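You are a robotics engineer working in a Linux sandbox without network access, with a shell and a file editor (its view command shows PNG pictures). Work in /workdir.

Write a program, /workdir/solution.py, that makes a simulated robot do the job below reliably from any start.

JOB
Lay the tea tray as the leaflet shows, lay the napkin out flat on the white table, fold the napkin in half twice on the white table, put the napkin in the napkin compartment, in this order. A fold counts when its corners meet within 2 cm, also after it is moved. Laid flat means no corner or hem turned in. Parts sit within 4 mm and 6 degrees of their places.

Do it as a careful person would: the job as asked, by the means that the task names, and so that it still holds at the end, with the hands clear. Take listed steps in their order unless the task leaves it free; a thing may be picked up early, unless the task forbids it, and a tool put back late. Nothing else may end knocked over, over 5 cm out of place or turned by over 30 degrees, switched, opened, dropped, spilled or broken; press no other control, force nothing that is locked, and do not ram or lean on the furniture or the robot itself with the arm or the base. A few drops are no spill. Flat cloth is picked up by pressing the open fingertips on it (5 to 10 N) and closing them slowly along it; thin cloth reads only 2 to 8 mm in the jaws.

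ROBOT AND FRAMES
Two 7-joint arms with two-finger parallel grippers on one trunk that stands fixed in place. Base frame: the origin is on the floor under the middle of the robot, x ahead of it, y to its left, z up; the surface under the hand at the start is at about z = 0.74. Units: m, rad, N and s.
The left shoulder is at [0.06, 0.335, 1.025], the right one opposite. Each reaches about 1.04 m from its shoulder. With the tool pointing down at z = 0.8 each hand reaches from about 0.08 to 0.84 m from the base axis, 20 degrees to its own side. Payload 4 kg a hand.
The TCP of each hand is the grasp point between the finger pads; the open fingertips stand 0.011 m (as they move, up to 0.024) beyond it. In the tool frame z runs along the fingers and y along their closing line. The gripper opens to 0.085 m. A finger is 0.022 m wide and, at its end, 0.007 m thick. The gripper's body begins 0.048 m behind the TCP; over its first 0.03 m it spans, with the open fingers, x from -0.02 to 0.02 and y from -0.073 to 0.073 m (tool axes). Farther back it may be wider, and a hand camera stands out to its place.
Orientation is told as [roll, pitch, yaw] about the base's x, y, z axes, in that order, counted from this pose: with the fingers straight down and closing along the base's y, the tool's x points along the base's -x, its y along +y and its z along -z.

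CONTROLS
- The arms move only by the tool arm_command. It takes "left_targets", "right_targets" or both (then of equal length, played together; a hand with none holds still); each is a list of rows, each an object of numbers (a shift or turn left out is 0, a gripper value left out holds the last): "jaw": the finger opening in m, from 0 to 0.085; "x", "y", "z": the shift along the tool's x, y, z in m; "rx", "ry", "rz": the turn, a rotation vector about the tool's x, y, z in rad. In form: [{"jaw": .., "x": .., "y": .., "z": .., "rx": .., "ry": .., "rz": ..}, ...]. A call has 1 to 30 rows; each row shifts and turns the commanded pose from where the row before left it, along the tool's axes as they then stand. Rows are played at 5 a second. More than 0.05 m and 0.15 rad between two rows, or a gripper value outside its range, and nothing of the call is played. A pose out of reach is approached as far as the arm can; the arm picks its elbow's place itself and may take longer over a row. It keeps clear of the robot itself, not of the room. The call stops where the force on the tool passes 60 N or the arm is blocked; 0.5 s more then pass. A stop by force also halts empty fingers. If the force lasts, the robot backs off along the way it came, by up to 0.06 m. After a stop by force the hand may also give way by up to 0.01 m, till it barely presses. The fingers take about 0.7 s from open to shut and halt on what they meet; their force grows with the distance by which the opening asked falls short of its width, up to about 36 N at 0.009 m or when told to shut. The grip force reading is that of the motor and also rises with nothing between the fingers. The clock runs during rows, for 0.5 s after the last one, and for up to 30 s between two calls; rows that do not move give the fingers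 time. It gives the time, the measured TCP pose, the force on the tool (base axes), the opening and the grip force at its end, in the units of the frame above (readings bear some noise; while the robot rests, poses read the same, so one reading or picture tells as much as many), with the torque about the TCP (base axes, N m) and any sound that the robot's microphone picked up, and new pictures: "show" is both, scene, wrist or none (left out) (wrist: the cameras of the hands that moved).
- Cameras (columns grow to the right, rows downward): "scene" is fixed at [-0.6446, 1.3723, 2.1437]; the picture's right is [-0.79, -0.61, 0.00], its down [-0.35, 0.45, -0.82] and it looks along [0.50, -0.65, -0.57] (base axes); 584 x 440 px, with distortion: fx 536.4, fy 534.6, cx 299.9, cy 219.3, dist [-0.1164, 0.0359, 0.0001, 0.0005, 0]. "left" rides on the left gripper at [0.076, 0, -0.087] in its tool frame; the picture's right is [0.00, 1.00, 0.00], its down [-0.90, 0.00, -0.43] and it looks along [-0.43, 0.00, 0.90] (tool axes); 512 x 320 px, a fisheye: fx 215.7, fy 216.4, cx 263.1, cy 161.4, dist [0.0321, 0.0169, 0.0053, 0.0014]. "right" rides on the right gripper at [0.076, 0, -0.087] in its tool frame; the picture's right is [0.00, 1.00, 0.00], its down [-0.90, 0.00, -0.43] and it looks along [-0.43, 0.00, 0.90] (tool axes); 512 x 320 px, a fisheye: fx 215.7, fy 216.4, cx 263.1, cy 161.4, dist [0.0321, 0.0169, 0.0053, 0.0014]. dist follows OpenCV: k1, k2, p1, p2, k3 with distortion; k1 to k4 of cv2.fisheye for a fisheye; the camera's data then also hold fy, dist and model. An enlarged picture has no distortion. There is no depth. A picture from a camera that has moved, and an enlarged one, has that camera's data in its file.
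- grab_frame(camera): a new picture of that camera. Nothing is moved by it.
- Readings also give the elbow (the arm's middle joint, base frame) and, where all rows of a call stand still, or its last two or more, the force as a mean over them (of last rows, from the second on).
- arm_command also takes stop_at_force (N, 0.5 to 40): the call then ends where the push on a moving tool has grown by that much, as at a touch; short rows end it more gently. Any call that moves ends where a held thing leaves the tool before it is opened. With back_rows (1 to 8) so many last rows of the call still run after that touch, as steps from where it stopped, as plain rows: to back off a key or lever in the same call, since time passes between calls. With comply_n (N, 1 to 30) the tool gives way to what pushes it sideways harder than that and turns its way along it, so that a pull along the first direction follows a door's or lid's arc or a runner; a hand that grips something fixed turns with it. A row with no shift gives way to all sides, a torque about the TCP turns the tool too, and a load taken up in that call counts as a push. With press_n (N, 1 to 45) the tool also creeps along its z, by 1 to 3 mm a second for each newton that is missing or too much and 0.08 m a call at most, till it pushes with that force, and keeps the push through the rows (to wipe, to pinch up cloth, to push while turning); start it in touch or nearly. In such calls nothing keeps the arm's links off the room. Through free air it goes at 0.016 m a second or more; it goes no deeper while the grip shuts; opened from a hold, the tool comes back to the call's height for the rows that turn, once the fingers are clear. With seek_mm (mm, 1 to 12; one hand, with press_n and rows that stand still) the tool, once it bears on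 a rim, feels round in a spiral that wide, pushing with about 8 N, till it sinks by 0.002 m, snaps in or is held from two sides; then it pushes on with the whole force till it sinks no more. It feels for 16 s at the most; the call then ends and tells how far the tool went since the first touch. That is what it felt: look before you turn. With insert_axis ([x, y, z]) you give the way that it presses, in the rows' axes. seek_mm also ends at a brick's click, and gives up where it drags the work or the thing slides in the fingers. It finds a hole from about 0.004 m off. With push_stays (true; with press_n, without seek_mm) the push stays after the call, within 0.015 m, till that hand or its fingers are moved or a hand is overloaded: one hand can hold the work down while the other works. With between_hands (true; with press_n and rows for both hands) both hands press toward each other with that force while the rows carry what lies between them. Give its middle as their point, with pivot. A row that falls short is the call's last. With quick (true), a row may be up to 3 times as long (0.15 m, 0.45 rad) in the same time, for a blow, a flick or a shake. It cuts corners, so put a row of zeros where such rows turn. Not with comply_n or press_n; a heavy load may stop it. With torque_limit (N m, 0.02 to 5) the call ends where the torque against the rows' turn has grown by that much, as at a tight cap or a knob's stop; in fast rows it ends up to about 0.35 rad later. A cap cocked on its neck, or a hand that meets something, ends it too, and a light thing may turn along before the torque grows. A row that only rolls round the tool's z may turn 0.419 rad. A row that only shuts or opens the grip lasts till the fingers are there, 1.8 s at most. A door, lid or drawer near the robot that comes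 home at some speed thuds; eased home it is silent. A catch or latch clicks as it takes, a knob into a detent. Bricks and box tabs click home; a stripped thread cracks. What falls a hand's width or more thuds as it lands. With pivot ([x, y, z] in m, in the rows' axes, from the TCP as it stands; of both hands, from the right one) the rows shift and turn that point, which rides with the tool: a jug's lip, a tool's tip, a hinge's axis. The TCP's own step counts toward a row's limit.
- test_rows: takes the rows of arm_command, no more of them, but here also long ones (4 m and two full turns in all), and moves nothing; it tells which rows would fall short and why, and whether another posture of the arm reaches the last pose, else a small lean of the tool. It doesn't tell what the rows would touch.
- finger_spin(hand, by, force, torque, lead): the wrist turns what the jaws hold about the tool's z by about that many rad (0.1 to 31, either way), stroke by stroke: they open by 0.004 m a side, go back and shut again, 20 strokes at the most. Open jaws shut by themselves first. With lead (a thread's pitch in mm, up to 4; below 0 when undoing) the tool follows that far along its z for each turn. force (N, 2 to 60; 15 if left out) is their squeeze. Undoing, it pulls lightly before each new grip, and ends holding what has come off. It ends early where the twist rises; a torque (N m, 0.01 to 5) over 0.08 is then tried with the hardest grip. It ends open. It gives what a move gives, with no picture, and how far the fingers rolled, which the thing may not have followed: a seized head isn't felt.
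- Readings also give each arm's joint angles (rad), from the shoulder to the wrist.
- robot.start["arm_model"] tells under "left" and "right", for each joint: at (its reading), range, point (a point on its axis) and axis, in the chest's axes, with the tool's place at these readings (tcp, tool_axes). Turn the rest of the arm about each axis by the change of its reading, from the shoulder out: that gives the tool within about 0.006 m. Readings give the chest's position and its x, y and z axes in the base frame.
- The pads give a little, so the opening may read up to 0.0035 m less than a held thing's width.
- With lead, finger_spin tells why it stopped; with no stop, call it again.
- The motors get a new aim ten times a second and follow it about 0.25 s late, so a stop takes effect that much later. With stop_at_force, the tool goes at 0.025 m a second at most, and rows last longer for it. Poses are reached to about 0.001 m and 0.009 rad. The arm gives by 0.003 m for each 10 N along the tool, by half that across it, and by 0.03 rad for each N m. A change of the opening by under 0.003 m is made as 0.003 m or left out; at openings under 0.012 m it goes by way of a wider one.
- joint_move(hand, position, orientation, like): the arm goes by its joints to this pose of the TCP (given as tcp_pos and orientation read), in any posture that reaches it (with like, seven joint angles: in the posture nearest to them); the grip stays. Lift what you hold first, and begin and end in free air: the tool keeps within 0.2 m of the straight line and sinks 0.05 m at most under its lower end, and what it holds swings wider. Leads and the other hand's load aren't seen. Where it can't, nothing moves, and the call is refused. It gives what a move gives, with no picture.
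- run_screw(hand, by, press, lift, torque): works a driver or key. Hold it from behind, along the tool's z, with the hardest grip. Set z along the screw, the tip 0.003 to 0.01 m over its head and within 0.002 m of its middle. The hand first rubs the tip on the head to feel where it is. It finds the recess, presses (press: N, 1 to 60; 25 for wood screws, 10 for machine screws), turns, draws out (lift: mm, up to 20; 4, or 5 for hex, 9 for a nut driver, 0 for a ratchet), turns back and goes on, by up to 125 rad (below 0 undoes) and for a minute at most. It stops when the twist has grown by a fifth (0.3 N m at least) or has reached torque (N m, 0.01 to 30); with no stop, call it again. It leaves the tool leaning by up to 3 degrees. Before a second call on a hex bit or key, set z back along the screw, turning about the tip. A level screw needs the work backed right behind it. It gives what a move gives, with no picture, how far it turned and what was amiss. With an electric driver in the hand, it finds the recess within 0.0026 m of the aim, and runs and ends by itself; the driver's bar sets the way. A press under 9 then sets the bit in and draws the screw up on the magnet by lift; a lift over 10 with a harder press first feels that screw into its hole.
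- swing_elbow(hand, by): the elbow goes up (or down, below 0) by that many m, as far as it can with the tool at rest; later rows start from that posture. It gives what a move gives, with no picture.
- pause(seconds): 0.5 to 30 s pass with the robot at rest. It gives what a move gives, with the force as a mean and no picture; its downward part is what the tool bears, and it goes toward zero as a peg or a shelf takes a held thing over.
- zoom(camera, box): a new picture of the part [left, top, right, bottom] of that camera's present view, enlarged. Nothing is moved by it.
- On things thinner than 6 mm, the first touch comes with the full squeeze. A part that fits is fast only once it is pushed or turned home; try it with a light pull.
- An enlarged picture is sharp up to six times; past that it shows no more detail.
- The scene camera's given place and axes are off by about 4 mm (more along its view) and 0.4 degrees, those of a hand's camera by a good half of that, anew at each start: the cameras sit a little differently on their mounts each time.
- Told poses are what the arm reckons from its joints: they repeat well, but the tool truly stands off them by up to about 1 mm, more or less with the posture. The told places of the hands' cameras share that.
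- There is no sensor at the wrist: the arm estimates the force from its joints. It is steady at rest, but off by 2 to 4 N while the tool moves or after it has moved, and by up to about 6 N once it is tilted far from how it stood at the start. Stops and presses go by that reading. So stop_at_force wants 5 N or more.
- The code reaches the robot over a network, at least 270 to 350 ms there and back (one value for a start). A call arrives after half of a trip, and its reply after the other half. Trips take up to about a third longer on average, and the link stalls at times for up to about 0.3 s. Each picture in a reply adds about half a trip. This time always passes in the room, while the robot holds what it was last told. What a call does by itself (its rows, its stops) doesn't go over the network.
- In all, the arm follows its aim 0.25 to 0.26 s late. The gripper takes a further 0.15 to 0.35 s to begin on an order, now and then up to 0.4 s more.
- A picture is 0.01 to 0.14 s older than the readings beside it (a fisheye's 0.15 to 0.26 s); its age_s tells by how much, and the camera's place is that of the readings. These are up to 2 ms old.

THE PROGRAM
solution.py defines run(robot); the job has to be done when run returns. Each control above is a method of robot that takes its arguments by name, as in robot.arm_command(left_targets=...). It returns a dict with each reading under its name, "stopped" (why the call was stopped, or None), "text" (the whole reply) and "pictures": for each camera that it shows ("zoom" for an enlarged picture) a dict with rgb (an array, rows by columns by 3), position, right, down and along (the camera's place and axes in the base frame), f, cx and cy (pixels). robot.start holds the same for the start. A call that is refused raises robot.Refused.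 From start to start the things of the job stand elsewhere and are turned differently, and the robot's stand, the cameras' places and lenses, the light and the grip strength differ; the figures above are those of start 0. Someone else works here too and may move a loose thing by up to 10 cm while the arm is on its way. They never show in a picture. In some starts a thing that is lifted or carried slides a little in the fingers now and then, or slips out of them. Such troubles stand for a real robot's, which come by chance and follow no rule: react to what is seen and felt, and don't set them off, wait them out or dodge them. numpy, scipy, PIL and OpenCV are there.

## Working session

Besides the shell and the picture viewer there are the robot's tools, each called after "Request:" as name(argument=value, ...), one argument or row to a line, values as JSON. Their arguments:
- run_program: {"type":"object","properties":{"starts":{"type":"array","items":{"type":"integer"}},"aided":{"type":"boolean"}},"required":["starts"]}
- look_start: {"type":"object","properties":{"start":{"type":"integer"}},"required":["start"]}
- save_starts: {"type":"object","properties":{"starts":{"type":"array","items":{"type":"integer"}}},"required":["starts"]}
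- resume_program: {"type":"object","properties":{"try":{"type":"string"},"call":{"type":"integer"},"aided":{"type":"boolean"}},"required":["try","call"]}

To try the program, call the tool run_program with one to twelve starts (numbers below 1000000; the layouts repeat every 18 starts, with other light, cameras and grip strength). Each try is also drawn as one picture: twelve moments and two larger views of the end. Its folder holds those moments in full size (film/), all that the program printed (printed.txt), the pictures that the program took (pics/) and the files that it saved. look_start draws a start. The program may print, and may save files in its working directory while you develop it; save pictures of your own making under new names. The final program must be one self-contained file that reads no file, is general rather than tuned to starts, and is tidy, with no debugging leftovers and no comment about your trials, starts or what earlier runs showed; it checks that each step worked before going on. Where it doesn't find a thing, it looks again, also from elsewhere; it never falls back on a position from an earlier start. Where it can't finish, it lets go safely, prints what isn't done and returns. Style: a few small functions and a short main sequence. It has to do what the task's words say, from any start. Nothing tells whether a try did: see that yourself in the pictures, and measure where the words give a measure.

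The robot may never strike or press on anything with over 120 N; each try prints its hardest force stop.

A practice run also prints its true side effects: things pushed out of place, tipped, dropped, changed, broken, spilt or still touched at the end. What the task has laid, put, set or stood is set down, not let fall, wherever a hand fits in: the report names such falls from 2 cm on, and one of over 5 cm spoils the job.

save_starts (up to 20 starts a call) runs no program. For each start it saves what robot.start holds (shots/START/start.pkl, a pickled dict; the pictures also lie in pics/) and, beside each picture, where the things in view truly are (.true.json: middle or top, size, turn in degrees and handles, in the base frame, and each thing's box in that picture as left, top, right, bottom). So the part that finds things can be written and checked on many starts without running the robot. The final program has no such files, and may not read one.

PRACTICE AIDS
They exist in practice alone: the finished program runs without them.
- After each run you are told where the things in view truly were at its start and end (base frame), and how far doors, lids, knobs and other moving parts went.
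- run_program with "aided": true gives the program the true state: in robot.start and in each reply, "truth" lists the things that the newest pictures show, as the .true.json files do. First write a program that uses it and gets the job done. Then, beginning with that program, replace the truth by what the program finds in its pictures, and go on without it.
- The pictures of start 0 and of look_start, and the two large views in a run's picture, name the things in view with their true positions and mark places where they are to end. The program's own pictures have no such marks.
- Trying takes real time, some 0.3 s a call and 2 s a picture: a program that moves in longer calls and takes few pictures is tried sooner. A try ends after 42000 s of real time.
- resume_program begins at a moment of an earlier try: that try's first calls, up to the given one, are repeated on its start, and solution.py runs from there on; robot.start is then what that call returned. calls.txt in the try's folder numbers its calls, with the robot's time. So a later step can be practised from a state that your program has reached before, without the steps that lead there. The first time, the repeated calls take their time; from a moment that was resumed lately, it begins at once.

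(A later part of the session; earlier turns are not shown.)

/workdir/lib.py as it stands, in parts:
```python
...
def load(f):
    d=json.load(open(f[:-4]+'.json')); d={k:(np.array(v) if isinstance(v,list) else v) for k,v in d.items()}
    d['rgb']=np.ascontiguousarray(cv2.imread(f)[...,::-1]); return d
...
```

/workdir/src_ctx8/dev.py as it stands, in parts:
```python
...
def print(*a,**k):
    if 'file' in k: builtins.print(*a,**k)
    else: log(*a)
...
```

```bash
cd /workdir && cat src/tray.py; cat lg2.sh; cat mont.py
```

```text
# ---------------------------------------------------------------- seeing the tray and its parts

FLOOR_Z, RIM_Z = TABLE_Z + 0.006, TABLE_Z + 0.016
TRAY = np.array([0.335, 0.24])

# place: from the tray's middle, as the leaflet shows it; on: the part beneath; seat: how high the foot then stands over the tray's floor.
# grip: the width that is gripped, and the fingertips' height over the foot.
# rings: edges (height, radius, how far a spout stands out). bands: looks (colour, height, radii, weight).
Part = namedtuple("Part", "name radius height place on seat grip rings bands")
PARTS = [
    Part("coaster", 0.029, 0.016, (0.1036, -0.072), None, 0.0, (0.058, 0.003), [(0.015, 0.0288, 0)],
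         [("wood", 0.016, 0.013, 0.027, 1), ("wood", 0.016, 0.032, 0.036, -1), ("red", 0.016, 0, 0.016, -4)]),
    Part("teacup", 0.0275, 0.066, (0.1036, -0.072), "coaster", 0.009, (0.054, 0.036), [(0.0655, 0.0271, 0), (0.0655, 0.0246, 0)],
         [("green", 0.066, 0.0245, 0.0272, 1.2), ("green", 0.066, 0, 0.022, -2)]),
    Part("teacup cover", 0.028, 0.027, (0.1036, -0.072), "teacup", 0.068, (0.015, 0.017), [(0.009, 0.0279, 0), (0.0265, 0.0075, 0)],
         [("wood", 0.011, 0.016, 0.026, 0.5), ("wood", 0.011, 0.032, 0.036, -0.5), ("red", 0.027, 0, 0.006, 0.5), ("red", 0.011, 0.016, 0.026, -1)]),
    Part("sugar pot", 0.025, 0.042, (0.1036, 0.004), None, 0.0, (0.05, 0.014), [(0.0415, 0.0249, 0), (0.0415, 0.0223, 0)],
         [("blue", 0.042, 0.022, 0.025, 1.2), ("blue", 0.042, 0, 0.02, -2)]),
    Part("sugar pot lid", 0.025, 0.027, (0.1036, 0.004), "sugar pot", 0.035, (0.015, 0.017), [(0.009, 0.0248, 0), (0.0265, 0.0075, 0)],
         [("blue", 0.011, 0, 0.023, 1), ("blue", 0.011, 0.029, 0.033, -1)]),
    Part("creamer", 0.022, 0.052, (0.1036, 0.074), None, 0.0, (0.04, 0.01), [(0.052, 0.018, 0.0054), (0.052, 0.0163, 0.0054), (0.045, 0.0139, 0.001)],
         [("light", 0.052, 0.0145, 0.0175, 1.3), ("light", 0.04, 0, 0.01, -1.3), ("odd", 0.052, 0, 0.03, -3)]),
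]

# Where a part stands: its middle, the height of its foot and the heading of its spout.
Stand = namedtuple("Stand", "xy z spout", defaults=(TABLE_Z, 0.0))


def tints(plan):
    """How much each spot of a map looks like each of the parts' colours."""
    r, g, b = plan.colours().transpose(2, 0, 1)
    warm, reddish = b < 0.75 * r, g - b < 0.52 * (r - b)
    green, blue = g > 1.05 * np.maximum(r, b) + 0.01, b > 1.12 * r + 0.02
    return dict(wood=warm & ~reddish, red=warm & reddish, green=green, blue=blue & ~green,
                light=np.minimum(np.minimum(r, b), 1.15), odd=green | blue | (warm & ~reddish) | (g < 0.12))


def tray_shape(plan):
    return Shape(plan, tints(plan)["red"], "tea tray")


def spot_part(pic, part, centre, half, z):
    """Where near centre a picture looks most like a part whose foot is at z, and how much (1 at best)."""
    plans = {height: Plan(pic, centre, half + 0.036, z + height) for height in {band[1] for band in part.bands}}
    radii = 0.001 * np.hypot(*np.mgrid[-36:37, -36:37])
    likeness = 0
    for colour, height, inner, outer, weight in part.bands:
        band = (radii >= inner) & (radii <= outer)
        likeness = likeness + weight * cv2.filter2D(tints(plans[height])[colour].astype(np.float32), -1, band / band.sum())[36:-36, 36:-36]
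    best = np.unravel_index(np.argmax(likeness), likeness.shape)
    return float(likeness[best]), plans[height].xy[36:-36, 36:-36][best]


def fit_rings(pic, part, stand):
    """The stand near this one at which the part's edges show the most contrast."""
    image = cv2.GaussianBlur(pic["rgb"].astype(np.float32), (0, 0), 1.0)
    angles = np.arange(-np.pi, np.pi, np.pi / 90)

    def contrast(tries):
        total = 0
        for height, radius, spout in part.rings:
            sides = []
            for off in (-0.0006, 0.0006):
                reach = radius + spout * np.exp(-(angles / 0.335) ** 2) + off
                ring = tries[:, None, :2] + reach[:, None] * np.moveaxis(toward(angles + tries[:, 2:]), 0, -1)
                pixels = project(pic, np.dstack([ring, np.full(ring.shape[:2], stand.z + height)]))
                sides.append(cv2.remap(image, pixels.astype(np.float32), None, cv2.INTER_LINEAR))
            total = total + np.sqrt(norm(sides[0] - sides[1])).mean(1) * np.sqrt(radius)
        return total

    best = np.array([*stand.xy, stand.spout])
    spouted = any(ring[2] for ring in part.rings)
    for shift, turn in ((0.007, 0), (0.0007, np.pi), (0.001, 0.12), (0.0003, 0.03)):
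        shifts = np.linspace(-shift, shift, 21 if turn == 0 else 5)
        turns = np.linspace(-turn, turn, 91 if turn > 1 else 13) if spouted and turn else [0.0]
        tries = best + np.stack(np.meshgrid(shifts, shifts, turns), -1).reshape(-1, 3)
        best = tries[np.argmax(contrast(tries))]
    return Stand(best[:2], stand.z, best[2])


# ---------------------------------------------------------------- laying the tray

PITCHES, YAWS = np.radians(np.arange(-32, 33, 4)), np.radians(np.arange(-400, 41, 10))
SPOUT = np.pi / 2             # the heading of the creamer's spout on the tray, as the leaflet shows it


def grip_on(part, stand, yaw, pitch):
    width, height = part.grip
    return fingertips_on(stand.xy, stand.z + height, yaw, pitch, width)._replace(jaw=width + 0.016)


def gripper_balls(pose):
    """Balls (x, y, z, radius) that stand for the whole hand with its fingers."""
    half, tip = pose.jaw / 2, TIPS - 1.5 * pose.jaw ** 2
    finger = np.array([[x, half + 0.004, tip - 0.004, 0.005] for x in (-0.007, 0.007)] + [[x, half + 0.006, tip - 0.02, 0.007] for x in (-0.006, 0.006)]
                      + [[0, half + 0.012, tip - 0.04, 0.015], [0, half / 2 + 0.032, -0.05, 0.022]])
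    balls = np.vstack([finger, finger * [1, -1, 1, 1], HAND_BALLS[4:]])
    return np.c_[pose.p + balls[:, :3] @ axes(pose).T, balls[:, 3]]


def clearance(balls, blocks):
    """The least gap between balls and blocks (x, y, half length, half width, rounding, top)."""
    aside = norm(np.maximum(abs(balls[:, None, :2] - blocks[:, :2]) - blocks[:, 2:4], 0)) - blocks[:, 4]
    above = balls[:, None, 2] - blocks[:, 5]
    return (np.where(above > 0, np.hypot(np.maximum(aside, 0), above), aside) - balls[:, 3:]).min()


class Tray:
    """Finds the tray and lays it with the right hand."""

    def __init__(self, rig):
        self.rig, self.stands, self.laid = rig, {}, []
        corners = rig.calibrate("right", at(self.search(), RIM_Z), 0.22, tray_shape)
        self.xy, self.yaw = corners.mean(0), heading(corners[1] + corners[2] - corners[0] - corners[3])

    def look(self, xy, height, half, over=None):
        self.rig.go("right", viewpoint("right", xy if over is None else over, height, -np.pi if half > 0.2 else None))
        return self.rig.look("right", at(xy, RIM_Z), half)

    def search(self):
        for xy in np.array([[0.52, -0.16], [0.55, 0.05], [0.5, -0.3]]):
            try:
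                shape = tray_shape(Plan(self.look(xy, 0.46, 0.33), xy, 0.33, RIM_Z))
                if abs(shape.area / TRAY.prod() - 1) < 0.2:
                    return shape.centre
            except Setback as setback:
                print("Looking for the tray:", setback)
        raise Setback("the tea tray was not found")

    def measure(self):
        """Look whether the tray has been shifted."""
        pic = self.look(self.xy, 0.45, 0.26, self.xy + [0.04, -0.02])
        far, near = tray_shape(Plan(pic, self.xy, 0.29, RIM_Z)).middle_line(X)
        if norm((far + near) / 2 - self.xy) > 0.005:
            self.xy, self.yaw = (far + near) / 2, heading(far - near)
        return pic

    def level_at(self, xy):
        return FLOOR_Z if all(abs(xy - self.xy) < TRAY / 2) else TABLE_Z

    def survey(self, wanted):
        """Find the parts that are still to be laid, from more and more places till the wanted one is seen."""
        found = {part.name: (0.6, None) for part in PARTS if part.name not in self.laid}
        for count, offset in enumerate([None, (0.06, -0.24), (0.2, -0.25), (-0.08, -0.28), (0.0, 0.2)]):
            centre = self.xy + (offset or 0)
            pic = self.look(centre, 0.46, 0.33) if offset else self.measure()
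            for part in PARTS:
                if part.name in found:
                    found[part.name] = max(found[part.name], spot_part(pic, part, centre, 0.29, TABLE_Z), key=lambda f: f[0])
            if offset and min(score for score, _ in found.values()) > 0.7:
                break
        self.stands.update({name: Stand(xy, self.level_at(xy)) for name, (_, xy) in found.items() if xy is not None})
        if found[wanted.name][1] is None:
            raise Setback(f"the {wanted.name} was not found")

    def recognise(self, pic, part, stand):
        score, xy = spot_part(pic, part, stand.xy, 0.03, stand.z)
        if score < 0.55:
            raise Setback(f"the {part.name} is not where it was")
        return fit_rings(pic, part, stand._replace(xy=xy))

    def locate(self, part):
        """Measure a part from right above it."""
        stand = self.stands[part.name]
        over = np.maximum(stand.xy, self.xy + [-1, -0.38])
        self.stands[part.name] = self.recognise(self.look(stand.xy, 0.29, 0.08, over), part, stand)
        return self.stands[part.name]

    def goal(self, part):
        c, s = toward(self.yaw)
        xy = self.xy + np.array([[c, -s], [s, c]]) @ part.place
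        return Stand((xy + self.stands[part.on].xy) / 2 if part.on else xy, FLOOR_Z + part.seat, self.yaw + SPOUT)

    def blocks(self, moving):
        """What is in the way of a part: the other parts, the tray's rims, and the wall at the table's end."""
        others = [(*self.stands[p.name].xy, 0, 0, p.radius, self.stands[p.name].z + p.height) for p in PARTS if p is not moving and p.name in self.stands]
        rims = [(*(self.xy + x * X), 0, TRAY[1] / 2, 0.004, RIM_Z + 0.002) for x in (-0.1635, 0.043, 0.1635)]
        rims += [(*(self.xy + y * Y), TRAY[0] / 2, 0, 0.004, RIM_Z + 0.002) for y in (-0.116, 0.116)]
        return np.array(others + rims + [(*(self.xy - 0.99 * Y), 1, 0, 0.5, 3)])

    def choose_grip(self, part, stand, goal):
        """The poses in which to take a part and to set it down: clear of all else, and as upright as reach allows.
        Behind the tray the leaflet may stand close to a part's left."""
        blocks, spouted = self.blocks(part), part.rings[0][2] > 0
        turn = wrap(goal.spout - stand.spout) if spouted else 0.0

        def cost(where, yaw, pitch):
            pose = grip_on(part, where, yaw, pitch)
            if abs(yaw - mid_yaw("right", pose)) > 2.7 or not NEAR < norm(arm_span("right", pose)) < REACH - 0.003:
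                return np.inf
            on_spout = spouted and abs(np.sin(yaw - where.spout)) > 0.7
            balls = gripper_balls(pose)
            leaflet = np.array([[*(where.xy + [0.2, 0.25]), 0.2, 0.2, 0, TABLE_Z + 0.12]])
            by_leaflet = all(where.xy - self.xy > [0.17, -0.3]) * max(0, 0.012 - clearance(balls, leaflet))
            return 2 * on_spout + 100 * max(0, 0.012 - clearance(balls, blocks)) + 10 * by_leaflet + abs(pitch) / 2

        takes = np.array([[cost(stand, yaw, pitch) for yaw in YAWS] for pitch in PITCHES])
        puts = np.array([[cost(goal, yaw + turn, pitch) for yaw in YAWS] for pitch in PITCHES])
        apart = YAWS - YAWS[:, None]
        total = takes[:, :, None] + puts[:, None] + 0.03 * abs(apart + turn) + np.where(spouted & (abs(wrap(apart)) > 0.01), np.inf, 0)
        if not np.isfinite(total.min()):
            raise Setback(f"the {part.name} is out of reach")
        k, i, j = np.unravel_index(np.argmin(total), total.shape)
        return grip_on(part, stand, YAWS[i], PITCHES[k]), grip_on(part, goal, YAWS[j] + turn, PITCHES[k])

    def route(self, part, stand, goal, take, put):
        """Poses that carry a part low over the table and round the tall things, and turn it over the empty compartment."""
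        pitch = take.tilt @ toward(take.yaw)
        lane = at((self.xy[0] - 0.02, goal.xy[1]), put.yaw)
        knots = [at(stand.xy, take.yaw), at(np.minimum(stand.xy, [self.xy[0] + 0.12, 1]), take.yaw), at(lane, take.yaw), lane, at(goal.xy, put.yaw)]
        if norm(goal.xy - stand.xy) < 0.02 and abs(put.yaw - take.yaw) < 0.5:
            knots = [knots[0], knots[-1]]
        stops = np.vstack([np.linspace(a, b, 2 + int(norm((b - a) / [0.022, 0.022, 0.14])))[1:] for a, b in zip(knots[:1] + knots, knots)])
        blocks, feet = self.blocks(part), []
        for *xy, yaw in stops:
            ring = np.array([[*(xy + part.radius * toward(a)), TABLE_Z, 0] for a in np.arange(12) * np.pi / 6])
            balls = np.vstack([ring, gripper_balls(grip_on(part, Stand(xy), yaw, pitch)._replace(jaw=part.grip[0]))])
            feet.append(next((up for up in np.arange(0.028, 0.15, 0.004) if clearance(balls + [0, 0, up, 0], blocks) > 0.008), 0.15))
        feet[-1] = max(feet[-1], goal.z - TABLE_Z + 0.016)
        steps = np.arange(len(feet))
        feet = np.max(feet - 0.025 * np.maximum(abs(steps - steps[:, None]) - 1, 0), axis=1)
        return [grip_on(part, Stand(stop[:2], TABLE_Z + up), stop[2], pitch)._replace(jaw=None) for stop, up in zip(stops, feet)]

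    def holds(self, part):
        return abs(self.rig.width("right") - part.grip[0] + 0.001) < 0.006

    def take(self, part, stand, grip):
        rig = self.rig
        hover = raised(grip, part.height - part.grip[1] + 0.02)._replace(jaw=2 * part.radius + 0.016)
        rig.go("right", raised(hover, max(0, TABLE_Z + 0.15 - hover.p[2])), hover)
        if norm(self.recognise(rig.look("right", at(stand.xy, stand.z + part.height), 0.05), part, stand).xy - stand.xy) > 0.007:
            raise Setback(f"the {part.name} has been moved")
        if rig.attempt({"right": [grip]}, step=0.01, stop_at_force=12):
            raise Setback(f"the fingers met something on the way to the {part.name}")
        rig.play({"right": [{"jaw": part.grip[0] + 0.004}, {"jaw": 0.0}, {"jaw": 0.0}]})
        if not self.holds(part):
            raise Setback(f"the {part.name} is not in the fingers")

    def set_down(self, part, grip):
        """Lower a part till it bears on something, and let it go."""
        rig = self.rig
        rig.go("right", raised(grip, 0.014)._replace(jaw=None), step=0.02)
        rig.attempt({"right": [raised(grip, -0.008)._replace(jaw=None)]}, step=0.0015, stop_at_force=6)
        self.withdraw(grip.jaw)

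    def withdraw(self, jaw):
        rig = self.rig
        rig.play({"right": [{"jaw": jaw}, {"jaw": jaw}]})
        rig.attempt({"right": [raised(rig.pose("right"), max(0.05, TABLE_Z + 0.16 - rig.pose("right").p[2]))]})

    def bring(self, part, stand, goal):
        take, put = self.choose_grip(part, stand, goal)
        route = self.route(part, stand, goal, take, put)
        carrying = False
        try:
            self.take(part, stand, take)
            carrying = True
            self.rig.go("right", *route, step=0.025)
            self.set_down(part, put)
        except Setback:
            if carrying and self.holds(part):
                self.rig.attempt({"right": [raised(self.rig.pose("right"), 0.05), raised(take, 0.12)._replace(jaw=None)]})
                self.set_down(part, take)
            else:
                self.withdraw(take.jaw)
            raise
        self.stands[part.name] = goal

    def misplaced(self, part, leeway):
        stand, goal = self.locate(part), self.goal(part)
        askew = abs(wrap(stand.spout - goal.spout)) if part.rings[0][2] else 0.0
        return max(norm(stand.xy - goal.xy) / 0.004, askew / np.radians(6)) > leeway

    def lay(self, part):
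        """Bring a part to its place, and again till it is seen to sit there."""
        lost, brought = True, 0
        for _ in range(9):
            try:
                if lost:
                    self.survey(part)
                if not self.misplaced(part, 0.4 + 0.1 * brought):
                    self.laid.append(part.name)
                    return
                self.bring(part, self.stands[part.name], self.goal(part))
                lost, brought = False, brought + 1
            except Setback as setback:
                print(f"Laying the {part.name}:", setback)
                lost = True
        raise Setback(f"the {part.name} could not be laid")
#!/bin/bash
# lg2.sh NNN starts... : compact log
n=$1; shift
for s in "$@"; do d=/workdir/runs/${n}_start$s; echo "== $s"; sed -E -e 's/, /,/g; s/ F \[[-0-9,]*\]//g; s/ t [0-9.]+//; s/ real [0-9]+//; s/ p \[([0-9.]+),([-0-9.]+),[0-9.]+\]/ (\1,\2)/g; s/ tilt 0//g; s/ sides \[[0-9,]*\]//; s/ over [-0-9]+ [-0-9]+ open [0-9.]+//; s/  open [0-9.]+//; s/^VIEW /V/; s/; the commanded.*//' $d/log.txt | grep -v 'settle\|stretch\|changed by as much\|PRINT.*stopped in' | awk '{k=$0; sub(/^V[0-9]+ /,"",k); sub(/misfit.*hems/,"",k); if(k!=p) print; p=k}' | cut -c1-${W:-150}; grep -A8 Traceback $d/printed.txt 2>/dev/null; done
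import sys,cv2,numpy as np,glob
def mont(files,out,cols=3,size=None,label=True):
    ims=[]
    for f in files:
        im=cv2.imread(f) if isinstance(f,str) else f
        if size: 
            s=size/max(im.shape[:2]); im=cv2.resize(im,None,fx=s,fy=s,interpolation=cv2.INTER_AREA if s<1 else cv2.INTER_CUBIC)
        if label and isinstance(f,str): cv2.putText(im,f.split('/')[-1][:-4],(3,14),0,0.45,(0,0,255),1)
        ims.append(im)
    h=max(i.shape[0] for i in ims); w=max(i.shape[1] for i in ims)
    rows=(len(ims)+cols-1)//cols
    M=np.zeros((rows*h,min(cols,len(ims))*w,3),np.uint8)
    for k,im in enumerate(ims):
        M[k//cols*h:k//cols*h+im.shape[0],k%cols*w:k%cols*w+im.shape[1]]=im
    cv2.imwrite(out,M)
if __name__=='__main__':
    cols=int(sys.argv[1]); size=int(sys.argv[2])
    mont(sys.argv[3:],'tmp/a.png',cols,size or None)
```

```bash
cd /workdir && W=170 ./lg2.sh 064 8 | tail -32; ls runs/064_start8/pics | tail -14; python3 mont.py 2 512 runs/064_start8/pics/139_zoom.png runs/064_start8/pics/144_zoom.png runs/064_start8/pics/151_zoom.png runs/064_start8/film/10_342s.png
```

```text
  pinched | l jaw 1.5 (0.477,0.359) yaw 257
V6 area 0.49 misfit [97,61] hems [188,140,247,260] z [3,17,24,1] top 33
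  pinched | r jaw 1.5 (0.519,0.031) yaw -83
V7 area 0.45 misfit [15,19] hems [266,256,263,264] z [18,3,15,3] top 29
  pinched | l jaw 0.4 (0.546,0.123) yaw 180
V8 area 0.44 misfit [89,67] hems [264,257,254,253] z [18,6,13,3] top 22
  pinched | l jaw 1.5 (0.526,0.115) yaw 173
V9 area 0.77 misfit [2,12] hems [272,250,252,212] z [8,1,1,1] top 27
DO lay_by [0.2,1.0]
  pinched | l jaw 2.0 (0.71,-0.016) yaw 171 tilt 9 | r jaw 2.0 (0.476,0.022) yaw -190
V10 area 0.98 misfit [6,5] hems [274,266,270,269] z [2,6,6,1] top 10
  gaps c2 gap 3.2 z 6 in 2 | c3 gap 3.5 z 1 in 1 | c0 gap -0.2 z 2 in -3 | c1 gap 0.4 z 6 in 2
FLAT
V11 area 0.97 misfit [5,5] hems [274,266,270,269] z [2,6,6,1] top 10
V12 area 0.98 misfit [5,4] hems [274,266,270,269] z [2,6,6,1] top 10
V13 area 0.97 misfit [5,5] hems [274,266,270,269] z [2,6,6,1] top 10
edge err 1.0
V14 area 0.99 misfit [6,4] hems [274,266,270,269] z [2,6,6,1] top 10
ORDER ABCD [3,2,1,0] z [1,6,6,2]
DO fold_once
  pinched | l jaw 2.0 (0.582,0.207) yaw 88 | r jaw 2.0 (0.571,-0.033) yaw -92
V15 area 0.50 misfit [6,15] over 2 142 PAIRS [[2,-2,12],[1,-5,5]] top 19
DO fold_twice
   snap faces jaw 2.0 PAIRS [[5,-4,5],[0,-7,5]]
V16 area 0.25 misfit [11,7] over 6 7 SPREAD 28 x [1,10,-6,-7] y [4,13,-11,-6] z [1,1,2,1] top 28
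DO stow
   snap scoop jaw 2.0 SPREAD 27 x [0,10,-5,-6] y [-2,14,-9,-4] z [2,1,3,1]
  swing [0.38,-0.46,1.26] -> [0.35,-0.33,1.33]
V17 area 0.26 misfit [13,11] over 9 12 SPREAD 25 x [1,12,-6,-8] y [-3,12,-5,-3] z [10,10,12,7] top 29
V18 area 0.27 misfit [16,10] over 11 13 SPREAD 28 x [4,13,-7,-9] y [0,12,-7,-6] z [9,9,13,7] top 26
DONE
end | l jaw 0.0 (0.4,0.274) yaw 182 | r jaw 85.3 (0.434,-0.23) yaw -180 tilt 10
139_zoom.json
139_zoom.png
142_left.json
142_left.png
144_zoom.json
144_zoom.png
151_zoom.json
151_zoom.png
158_right.json
158_right.png
168_zoom.json
168_zoom.png
173_zoom.json
173_zoom.png
```

View /workdir/tmp/a.png

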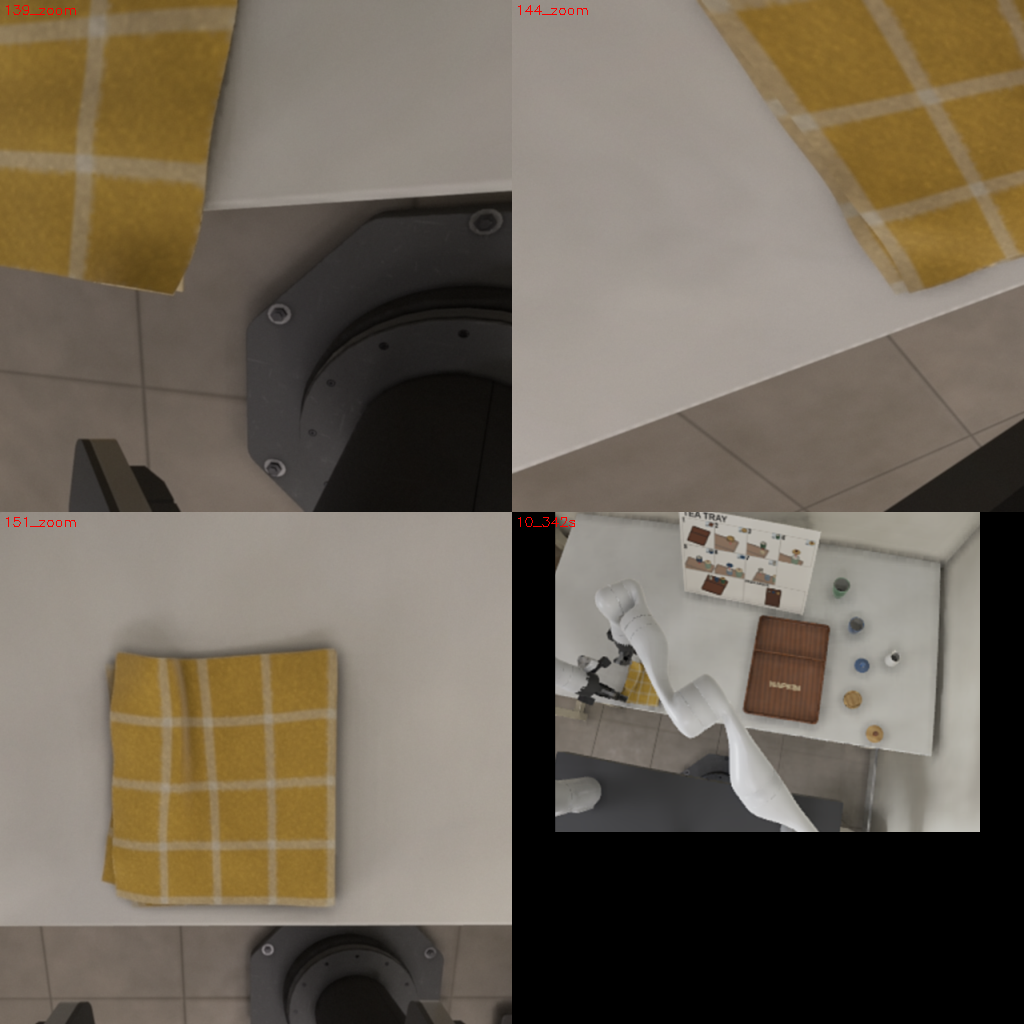

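```bash
cd /workdir && for d in runs/059* runs/06*; do if grep -q 'snap faces' $d/log.txt 2>/dev/null; then echo "== $d"; grep -A1 -B2 'snap faces' $d/log.txt | sed -E 's/ t [0-9.]+//; s/ sides \[[0-9, ]*\]//' | cut -c1-170; fi; done
```

```text
== runs/060_start3
VIEW 1 area 0.50 misfit [11, 15] over 1 145 PAIRS [[1, 5, 3], [10, 9, 0]] top 19
DO fold_twice real 226
   snap faces jaw 2.0 PAIRS [[0, 3, -2], [3, 5, 0]]
VIEW 2 area 0.25 misfit [6, 4] over 3 2 SPREAD 6 x [-1, -1, 2, -1] y [0, 0, 3, -2] z [6, 3, 3, 1] top 24
== runs/061_start3
VIEW 1 area 0.50 misfit [6, 15] over 1 143 PAIRS [[1, 3, 4], [5, 7, 0]] top 17
DO fold_twice real 220
   snap faces jaw 2.0 PAIRS [[1, 2, -1], [4, 6, 0]]
   snap let_right jaw 2.0 SPREAD 32 x [1, 2, 0, -3] y [-1, -3, 6, -2] z [33, 29, 2, 1]
== runs/062_start3
VIEW 1 area 0.50 misfit [11, 16] over 1 146 PAIRS [[2, 7, 4], [13, 10, 0]] top 17
DO fold_twice real 233
   snap faces jaw 2.0 PAIRS [[0, 4, -4], [8, 8, 1]]
   snap let_right jaw 2.0 SPREAD 31 x [2, 0, 3, -4] y [-1, -4, 7, -3] z [30, 23, 3, 0]
--
DO stow real 453
VIEW 3 area 0.24 misfit [5, 4] over -3 4 SPREAD 19 x [-4, -3, -1, 7] y [2, 1, 3, -6] z [-6, -8, -6, -19] top 26
   snap faces jaw 2.7 SPREAD 32 x [-5, -5, 0, 10] y [5, 4, 4, -13] z [19, 16, 17, -3]
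   snap scoop jaw 11.3 SPREAD 32 x [-5, -5, 0, 10] y [5, 4, 4, -12] z [19, 16, 17, -3]
== runs/063_start3
VIEW 2 area 0.50 misfit [6, 15] over 1 143 PAIRS [[1, 4, 4], [3, 8, 0]] top 17
DO fold_twice real 1036
   snap faces jaw 2.0 PAIRS [[1, 0, 0], [1, 5, 1]]
VIEW 3 area 0.25 misfit [5, 5] over 3 1 SPREAD 6 x [-1, -1, 2, 1] y [1, 1, 3, -4] z [4, 3, 2, 1] top 19
== runs/064_start1
VIEW 29 area 0.51 misfit [16, 16] over 3 144 PAIRS [[3, 7, 4], [4, 1, 4]] top 19
DO fold_twice real 3293
   snap faces jaw 2.0 PAIRS [[1, 2, -1], [1, -1, 3]]
  settle right [-0.607, 0.365, -1.063, 1.775, 0.342, 1.201, -0.552]
== runs/064_start4
VIEW 20 area 0.48 misfit [10, 7] over 1 147 PAIRS [[1, -8, 9], [-1, -9, 3]] top 20
DO fold_twice real 2245
   snap faces jaw 2.0 PAIRS [[6, -7, 8], [-2, -10, 2]]
  settle left [-1.311, 0.632, -1.19, 1.548, 0.59, 1.37, 0.065]
== runs/064_start6
VIEW 15 area 0.50 misfit [10, 15] over 3 139 PAIRS [[1, -1, 2], [-1, -1, 6]] top 18
DO fold_twice real 1839
   snap faces jaw 2.0 PAIRS [[0, 0, 2], [-1, -2, 7]]
VIEW 16 area 0.26 misfit [6, 5] over 6 4 SPREAD 9 x [-5, -1, 1, 3] y [-1, 1, -1, 0] z [4, 2, 1, 1] top 12
== runs/064_start8
VIEW 15 area 0.50 misfit [6, 15] over 2 142 PAIRS [[2, -2, 12], [1, -5, 5]] top 19
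DO fold_twice real 1613
   snap faces jaw 2.0 PAIRS [[5, -4, 5], [0, -7, 5]]
VIEW 16 area 0.25 misfit [11, 7] over 6 7 SPREAD 28 x [1, 10, -6, -7] y [4, 13, -11, -6] z [1, 1, 2, 1] top 28
== runs/064_start9
VIEW 20 area 0.50 misfit [8, 16] over -0 141 PAIRS [[-1, 0, 8], [5, -6, 1]] top 19
DO fold_twice real 2551
   snap faces jaw 2.0 PAIRS [[0, -4, 4], [5, -5, 1]]
VIEW 21 area 0.26 misfit [8, 4] over 6 5 SPREAD 13 x [-2, 4, 1, -2] y [-1, 7, -4, -1] z [6, 8, 2, 1] top 19
```

```bash
cd /workdir && ls runs/064_start8 runs/064_start8/film | head -60; cat runs/064_start8/pics/144_zoom.json; sed -n '100,122p' runs/064_start8/calls.txt | cut -c1-200; grep -h 'SPREAD' runs/064_start{1,4,6,9}/log.txt | sed -E 's/ t [0-9.]+//; s/ sides \[[0-9, ]*\]//' | cut -c1-170
```

```text
runs/064_start8:
calls.txt
film
film.png
log.txt
pics
printed.txt
s00_faces.png
s01_scoop.png
solution.py
v00.png
v01.png
v02.png
v03.png
v04.png
v05.png
v06.png
v07.png
v08.png
v09.png
v10.png
v11.png
v12.png
v13.png
v14.png
v15.png
v16.png
v17.png
v18.png

runs/064_start8/film:
00_0s.png
01_25s.png
02_49s.png
03_75s.png
04_98s.png
05_124s.png
06_156s.png
07_186s.png
08_230s.png
09_289s.png
10_342s.png
11_392s.png
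{"position": [0.4421, 0.1993, 0.9224], "right": [-0.1842, -0.9035, 0.3871], "down": [-0.8508, 0.3437, 0.3975], "along": [-0.4921, -0.2561, -0.832], "f": 447.2, "cx": 754.4, "cy": 219.8, "age_s": 0.167}100 305.9 s arm_command
101 307.0 s arm_command
102 310.6 s arm_command
103 314.4 s arm_command
104 316.7 s arm_command
105 320.3 s arm_command
106 320.6 s zoom
107 323.9 s arm_command
108 324.2 s zoom
109 327.0 s arm_command
110 331.7 s arm_command
111 332.0 s grab_frame
112 336.5 s arm_command
113 336.8 s zoom
114 340.2 s arm_command
115 342.0 s arm_command
116 343.8 s arm_command
117 347.7 s arm_command
118 350.4 s arm_command
119 350.8 s zoom
120 353.1 s arm_command
121 354.9 s arm_command
122 359.0 s arm_command
VIEW 30 area 0.27 misfit [6, 4] over 7 4 SPREAD 15 x [-3, -3, 4, 2] y [-3, -5, 4, 5] z [13, 10, 4, 1] top 16
   snap scoop jaw 2.7 SPREAD 19 x [-5, -3, 5, 3] y [-7, -7, 6, 7] z [12, 8, 3, 1]
VIEW 31 area 0.28 misfit [8, 8] over 7 14 SPREAD 27 x [-5, -3, 4, 2] y [-12, -13, 11, 13] z [16, 14, 10, 7] top 22
VIEW 32 area 0.27 misfit [8, 7] over 5 9 SPREAD 25 x [-2, -5, 4, 3] y [-7, -13, 8, 10] z [15, 12, 10, 7] top 21
VIEW 21 area 0.26 misfit [3, 3] over 6 3 SPREAD 16 x [-5, 6, -3, 0] y [-7, 5, -3, 5] z [6, 4, 4, 4] top 23
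   snap scoop jaw 2.3 SPREAD 19 x [-5, 7, -2, 1] y [-9, 6, -3, 6] z [6, 4, 4, 4]
VIEW 22 area 0.27 misfit [6, 5] over 3 14 SPREAD 26 x [-5, 5, -1, 1] y [-14, 3, 1, 11] z [11, 11, 10, 11] top 29
VIEW 23 area 0.27 misfit [6, 6] over 3 13 SPREAD 23 x [-4, 4, -1, 0] y [-12, 2, 0, 11] z [12, 11, 10, 11] top 29
VIEW 16 area 0.26 misfit [6, 5] over 6 4 SPREAD 9 x [-5, -1, 1, 3] y [-1, 1, -1, 0] z [4, 2, 1, 1] top 12
   snap scoop jaw 8.5 SPREAD 13 x [-3, -1, 1, 3] y [-8, 4, 2, 3] z [6, 4, 3, 1]
VIEW 17 area 0.26 misfit [9, 8] over 5 1 SPREAD 19 x [-7, 1, 3, 4] y [-11, 5, 4, 4] z [10, 9, 8, 7] top 26
VIEW 18 area 0.25 misfit [8, 5] over 5 1 SPREAD 14 x [-6, 2, 2, 3] y [-6, 5, 2, 1] z [11, 9, 8, 7] top 22
VIEW 21 area 0.26 misfit [8, 4] over 6 5 SPREAD 13 x [-2, 4, 1, -2] y [-1, 7, -4, -1] z [6, 8, 2, 1] top 19
   snap scoop jaw 9.5 SPREAD 13 x [-3, 4, 0, -1] y [-4, 8, -4, -1] z [3, 4, 2, 1]
VIEW 22 area 0.26 misfit [8, 8] over 4 6 SPREAD 21 x [-5, 5, 0, 0] y [-11, 7, 1, 4] z [9, 11, 8, 7] top 26
VIEW 23 area 0.26 misfit [7, 6] over 3 5 SPREAD 17 x [-4, 5, -1, -1] y [-8, 7, 0, 3] z [9, 11, 8, 7] top 25
```

```bash
cd /workdir && python3 mont.py 3 420 runs/064_start8/v15.png runs/064_start8/v16.png runs/064_start8/s00_faces.png runs/064_start6/v15.png runs/064_start6/v16.png runs/064_start6/s00_faces.png runs/064_start4/v20.png runs/064_start4/v21.png runs/064_start4/s00_faces.png
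```

```text
(no output)
```

View /workdir/tmp/a.png

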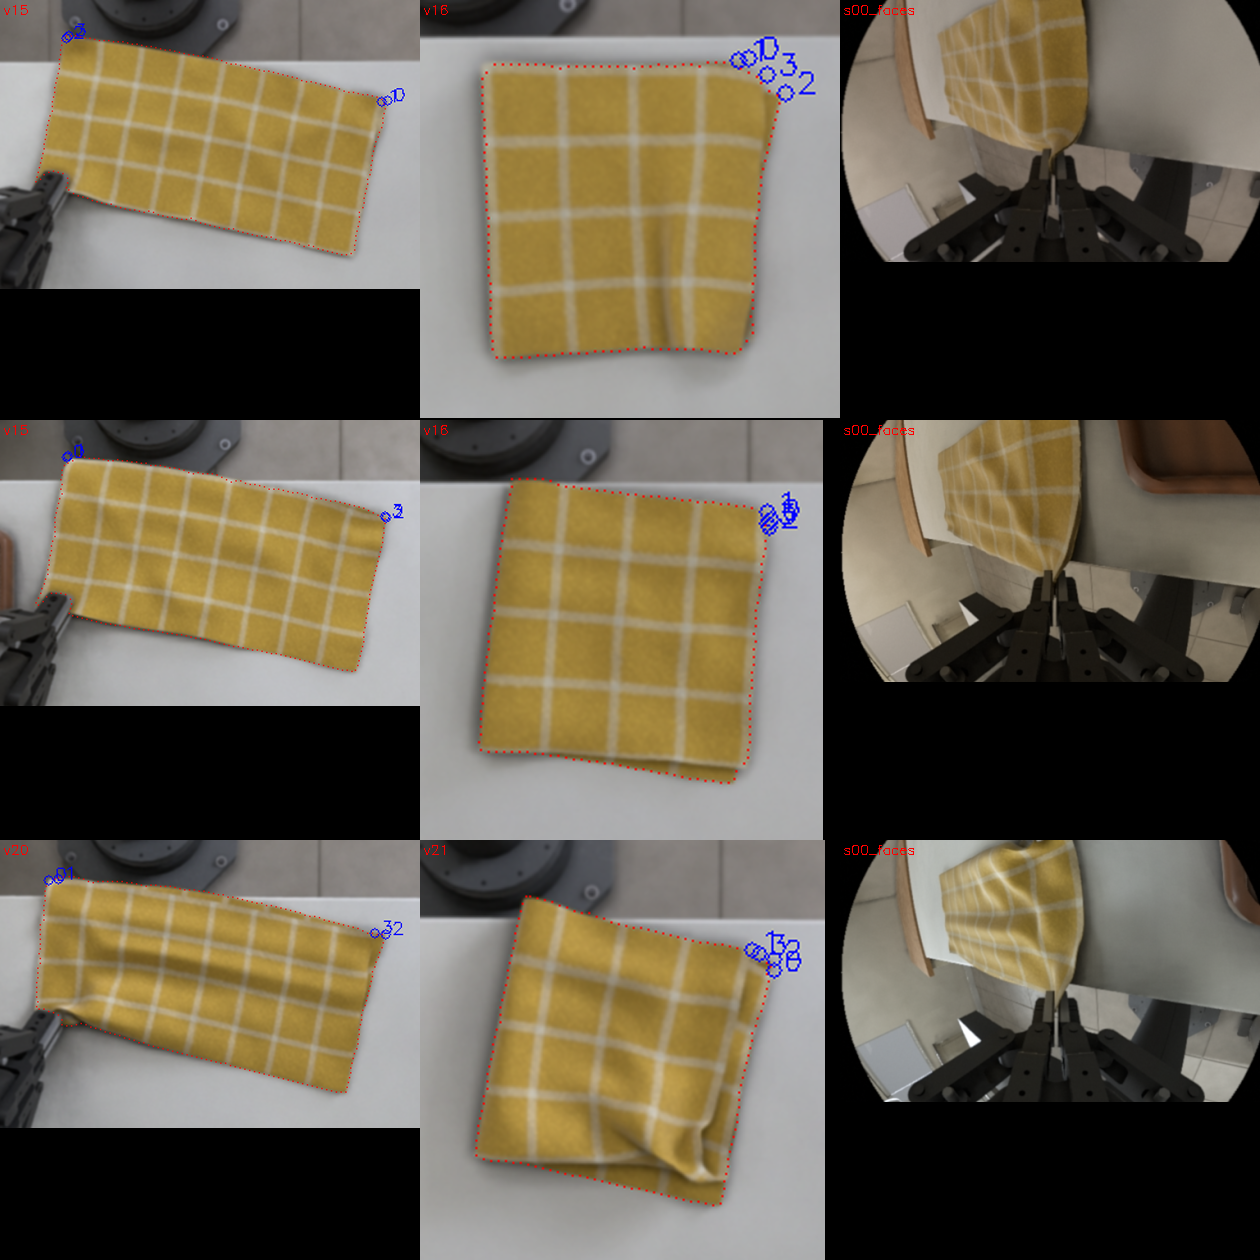

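```bash
cd /workdir && for s in 2 5; do grep -B3 -A2 'other arm' runs/064_start$s/log.txt | sed -E 's/ sides \[[0-9, ]*\]//; s/ F \[[-0-9, ]*\]//g' | cut -c1-190 | head -24; done; for s in $(seq 0 17); do python3 - <<E
import json,glob
f=glob.glob('/workdir/shots/$s/**/*scene*.true.json',recursive=True)
t=json.load(open(f[0])); t=t if isinstance(t,list) else t.get('things',t)
w=[x for x in t if x['name']=='white table'][0]
print($s,round(w['top'][0]-0.14,3),round(w['top'][1]-0.2,3),end=' | ')
E
done; echo; W=130 ./lg2.sh 064 3 | tail -12
```

```text
  pinched t 293.2 real 2021 | r jaw 1.5 p [0.502, 0.256, 0.79] yaw -264 tilt 12
  STOPPED stopped in row 8 (left hand): the force on the tool changed by as much as was asked; the commanded pose now li
  stretch to 0.325 got 0.186
  STOPPED stopped in row 10 (left hand): the arm was blocked (arm near the other arm); the commanded pose is now the mea
  REACH t 309.9 left  row 10 (row 10: the arm would meet the other arm; short by 0.014 m and 0.105 rad) [0.017, 0.377, -0.735, 1.731, 0.384, 1.061, -1.286]
PRINT Spreading the napkin: stopped in row 10 (left hand): the arm was blocked (arm near the other arm); the commanded pose is now the measured one
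  pinched t 141.5 real 922 | r jaw 1.6 p [0.479, 0.268, 0.79] yaw -76 tilt 8
  STOPPED stopped in row 12 (left hand): the force on the tool changed by as much as was asked; the commanded pose now l
  stretch to 0.325 got 0.271
  STOPPED stopped in row 11 (left hand): the arm was blocked (arm near the other arm); the commanded pose is now the mea
  REACH t 159.1 left  row 11 (row 11: the arm would meet the other arm; short by 0.015 m and 0.105 rad) [-0.239, 0.126, -0.789, 1.943, 0.202, 0.99, -0.874]
PRINT Spreading the napkin: stopped in row 11 (left hand): the arm was blocked (arm near the other arm); the commanded pose is now the measured one
0 0.455 -0.13 | 1 0.605 -0.18 | 2 0.555 -0.18 | 3 0.605 -0.13 | 4 0.555 -0.18 | 5 0.455 -0.13 | 6 0.555 -0.13 | 7 0.505 -0.08 | 8 0.555 -0.23 | 9 0.605 -0.13 | 10 0.505 -0.13 | 11 0.505 -0.23 | 12 0.505 -0.23 | 13 0.555 -0.18 | 14 0.455 -0.18 | 15 0.555 -0.13 | 16 0.605 -0.13 | 17 0.505 -0.13 | 
== 3sed: can't read /workdir/runs/064_start3/log.txt: No such file or directory
```

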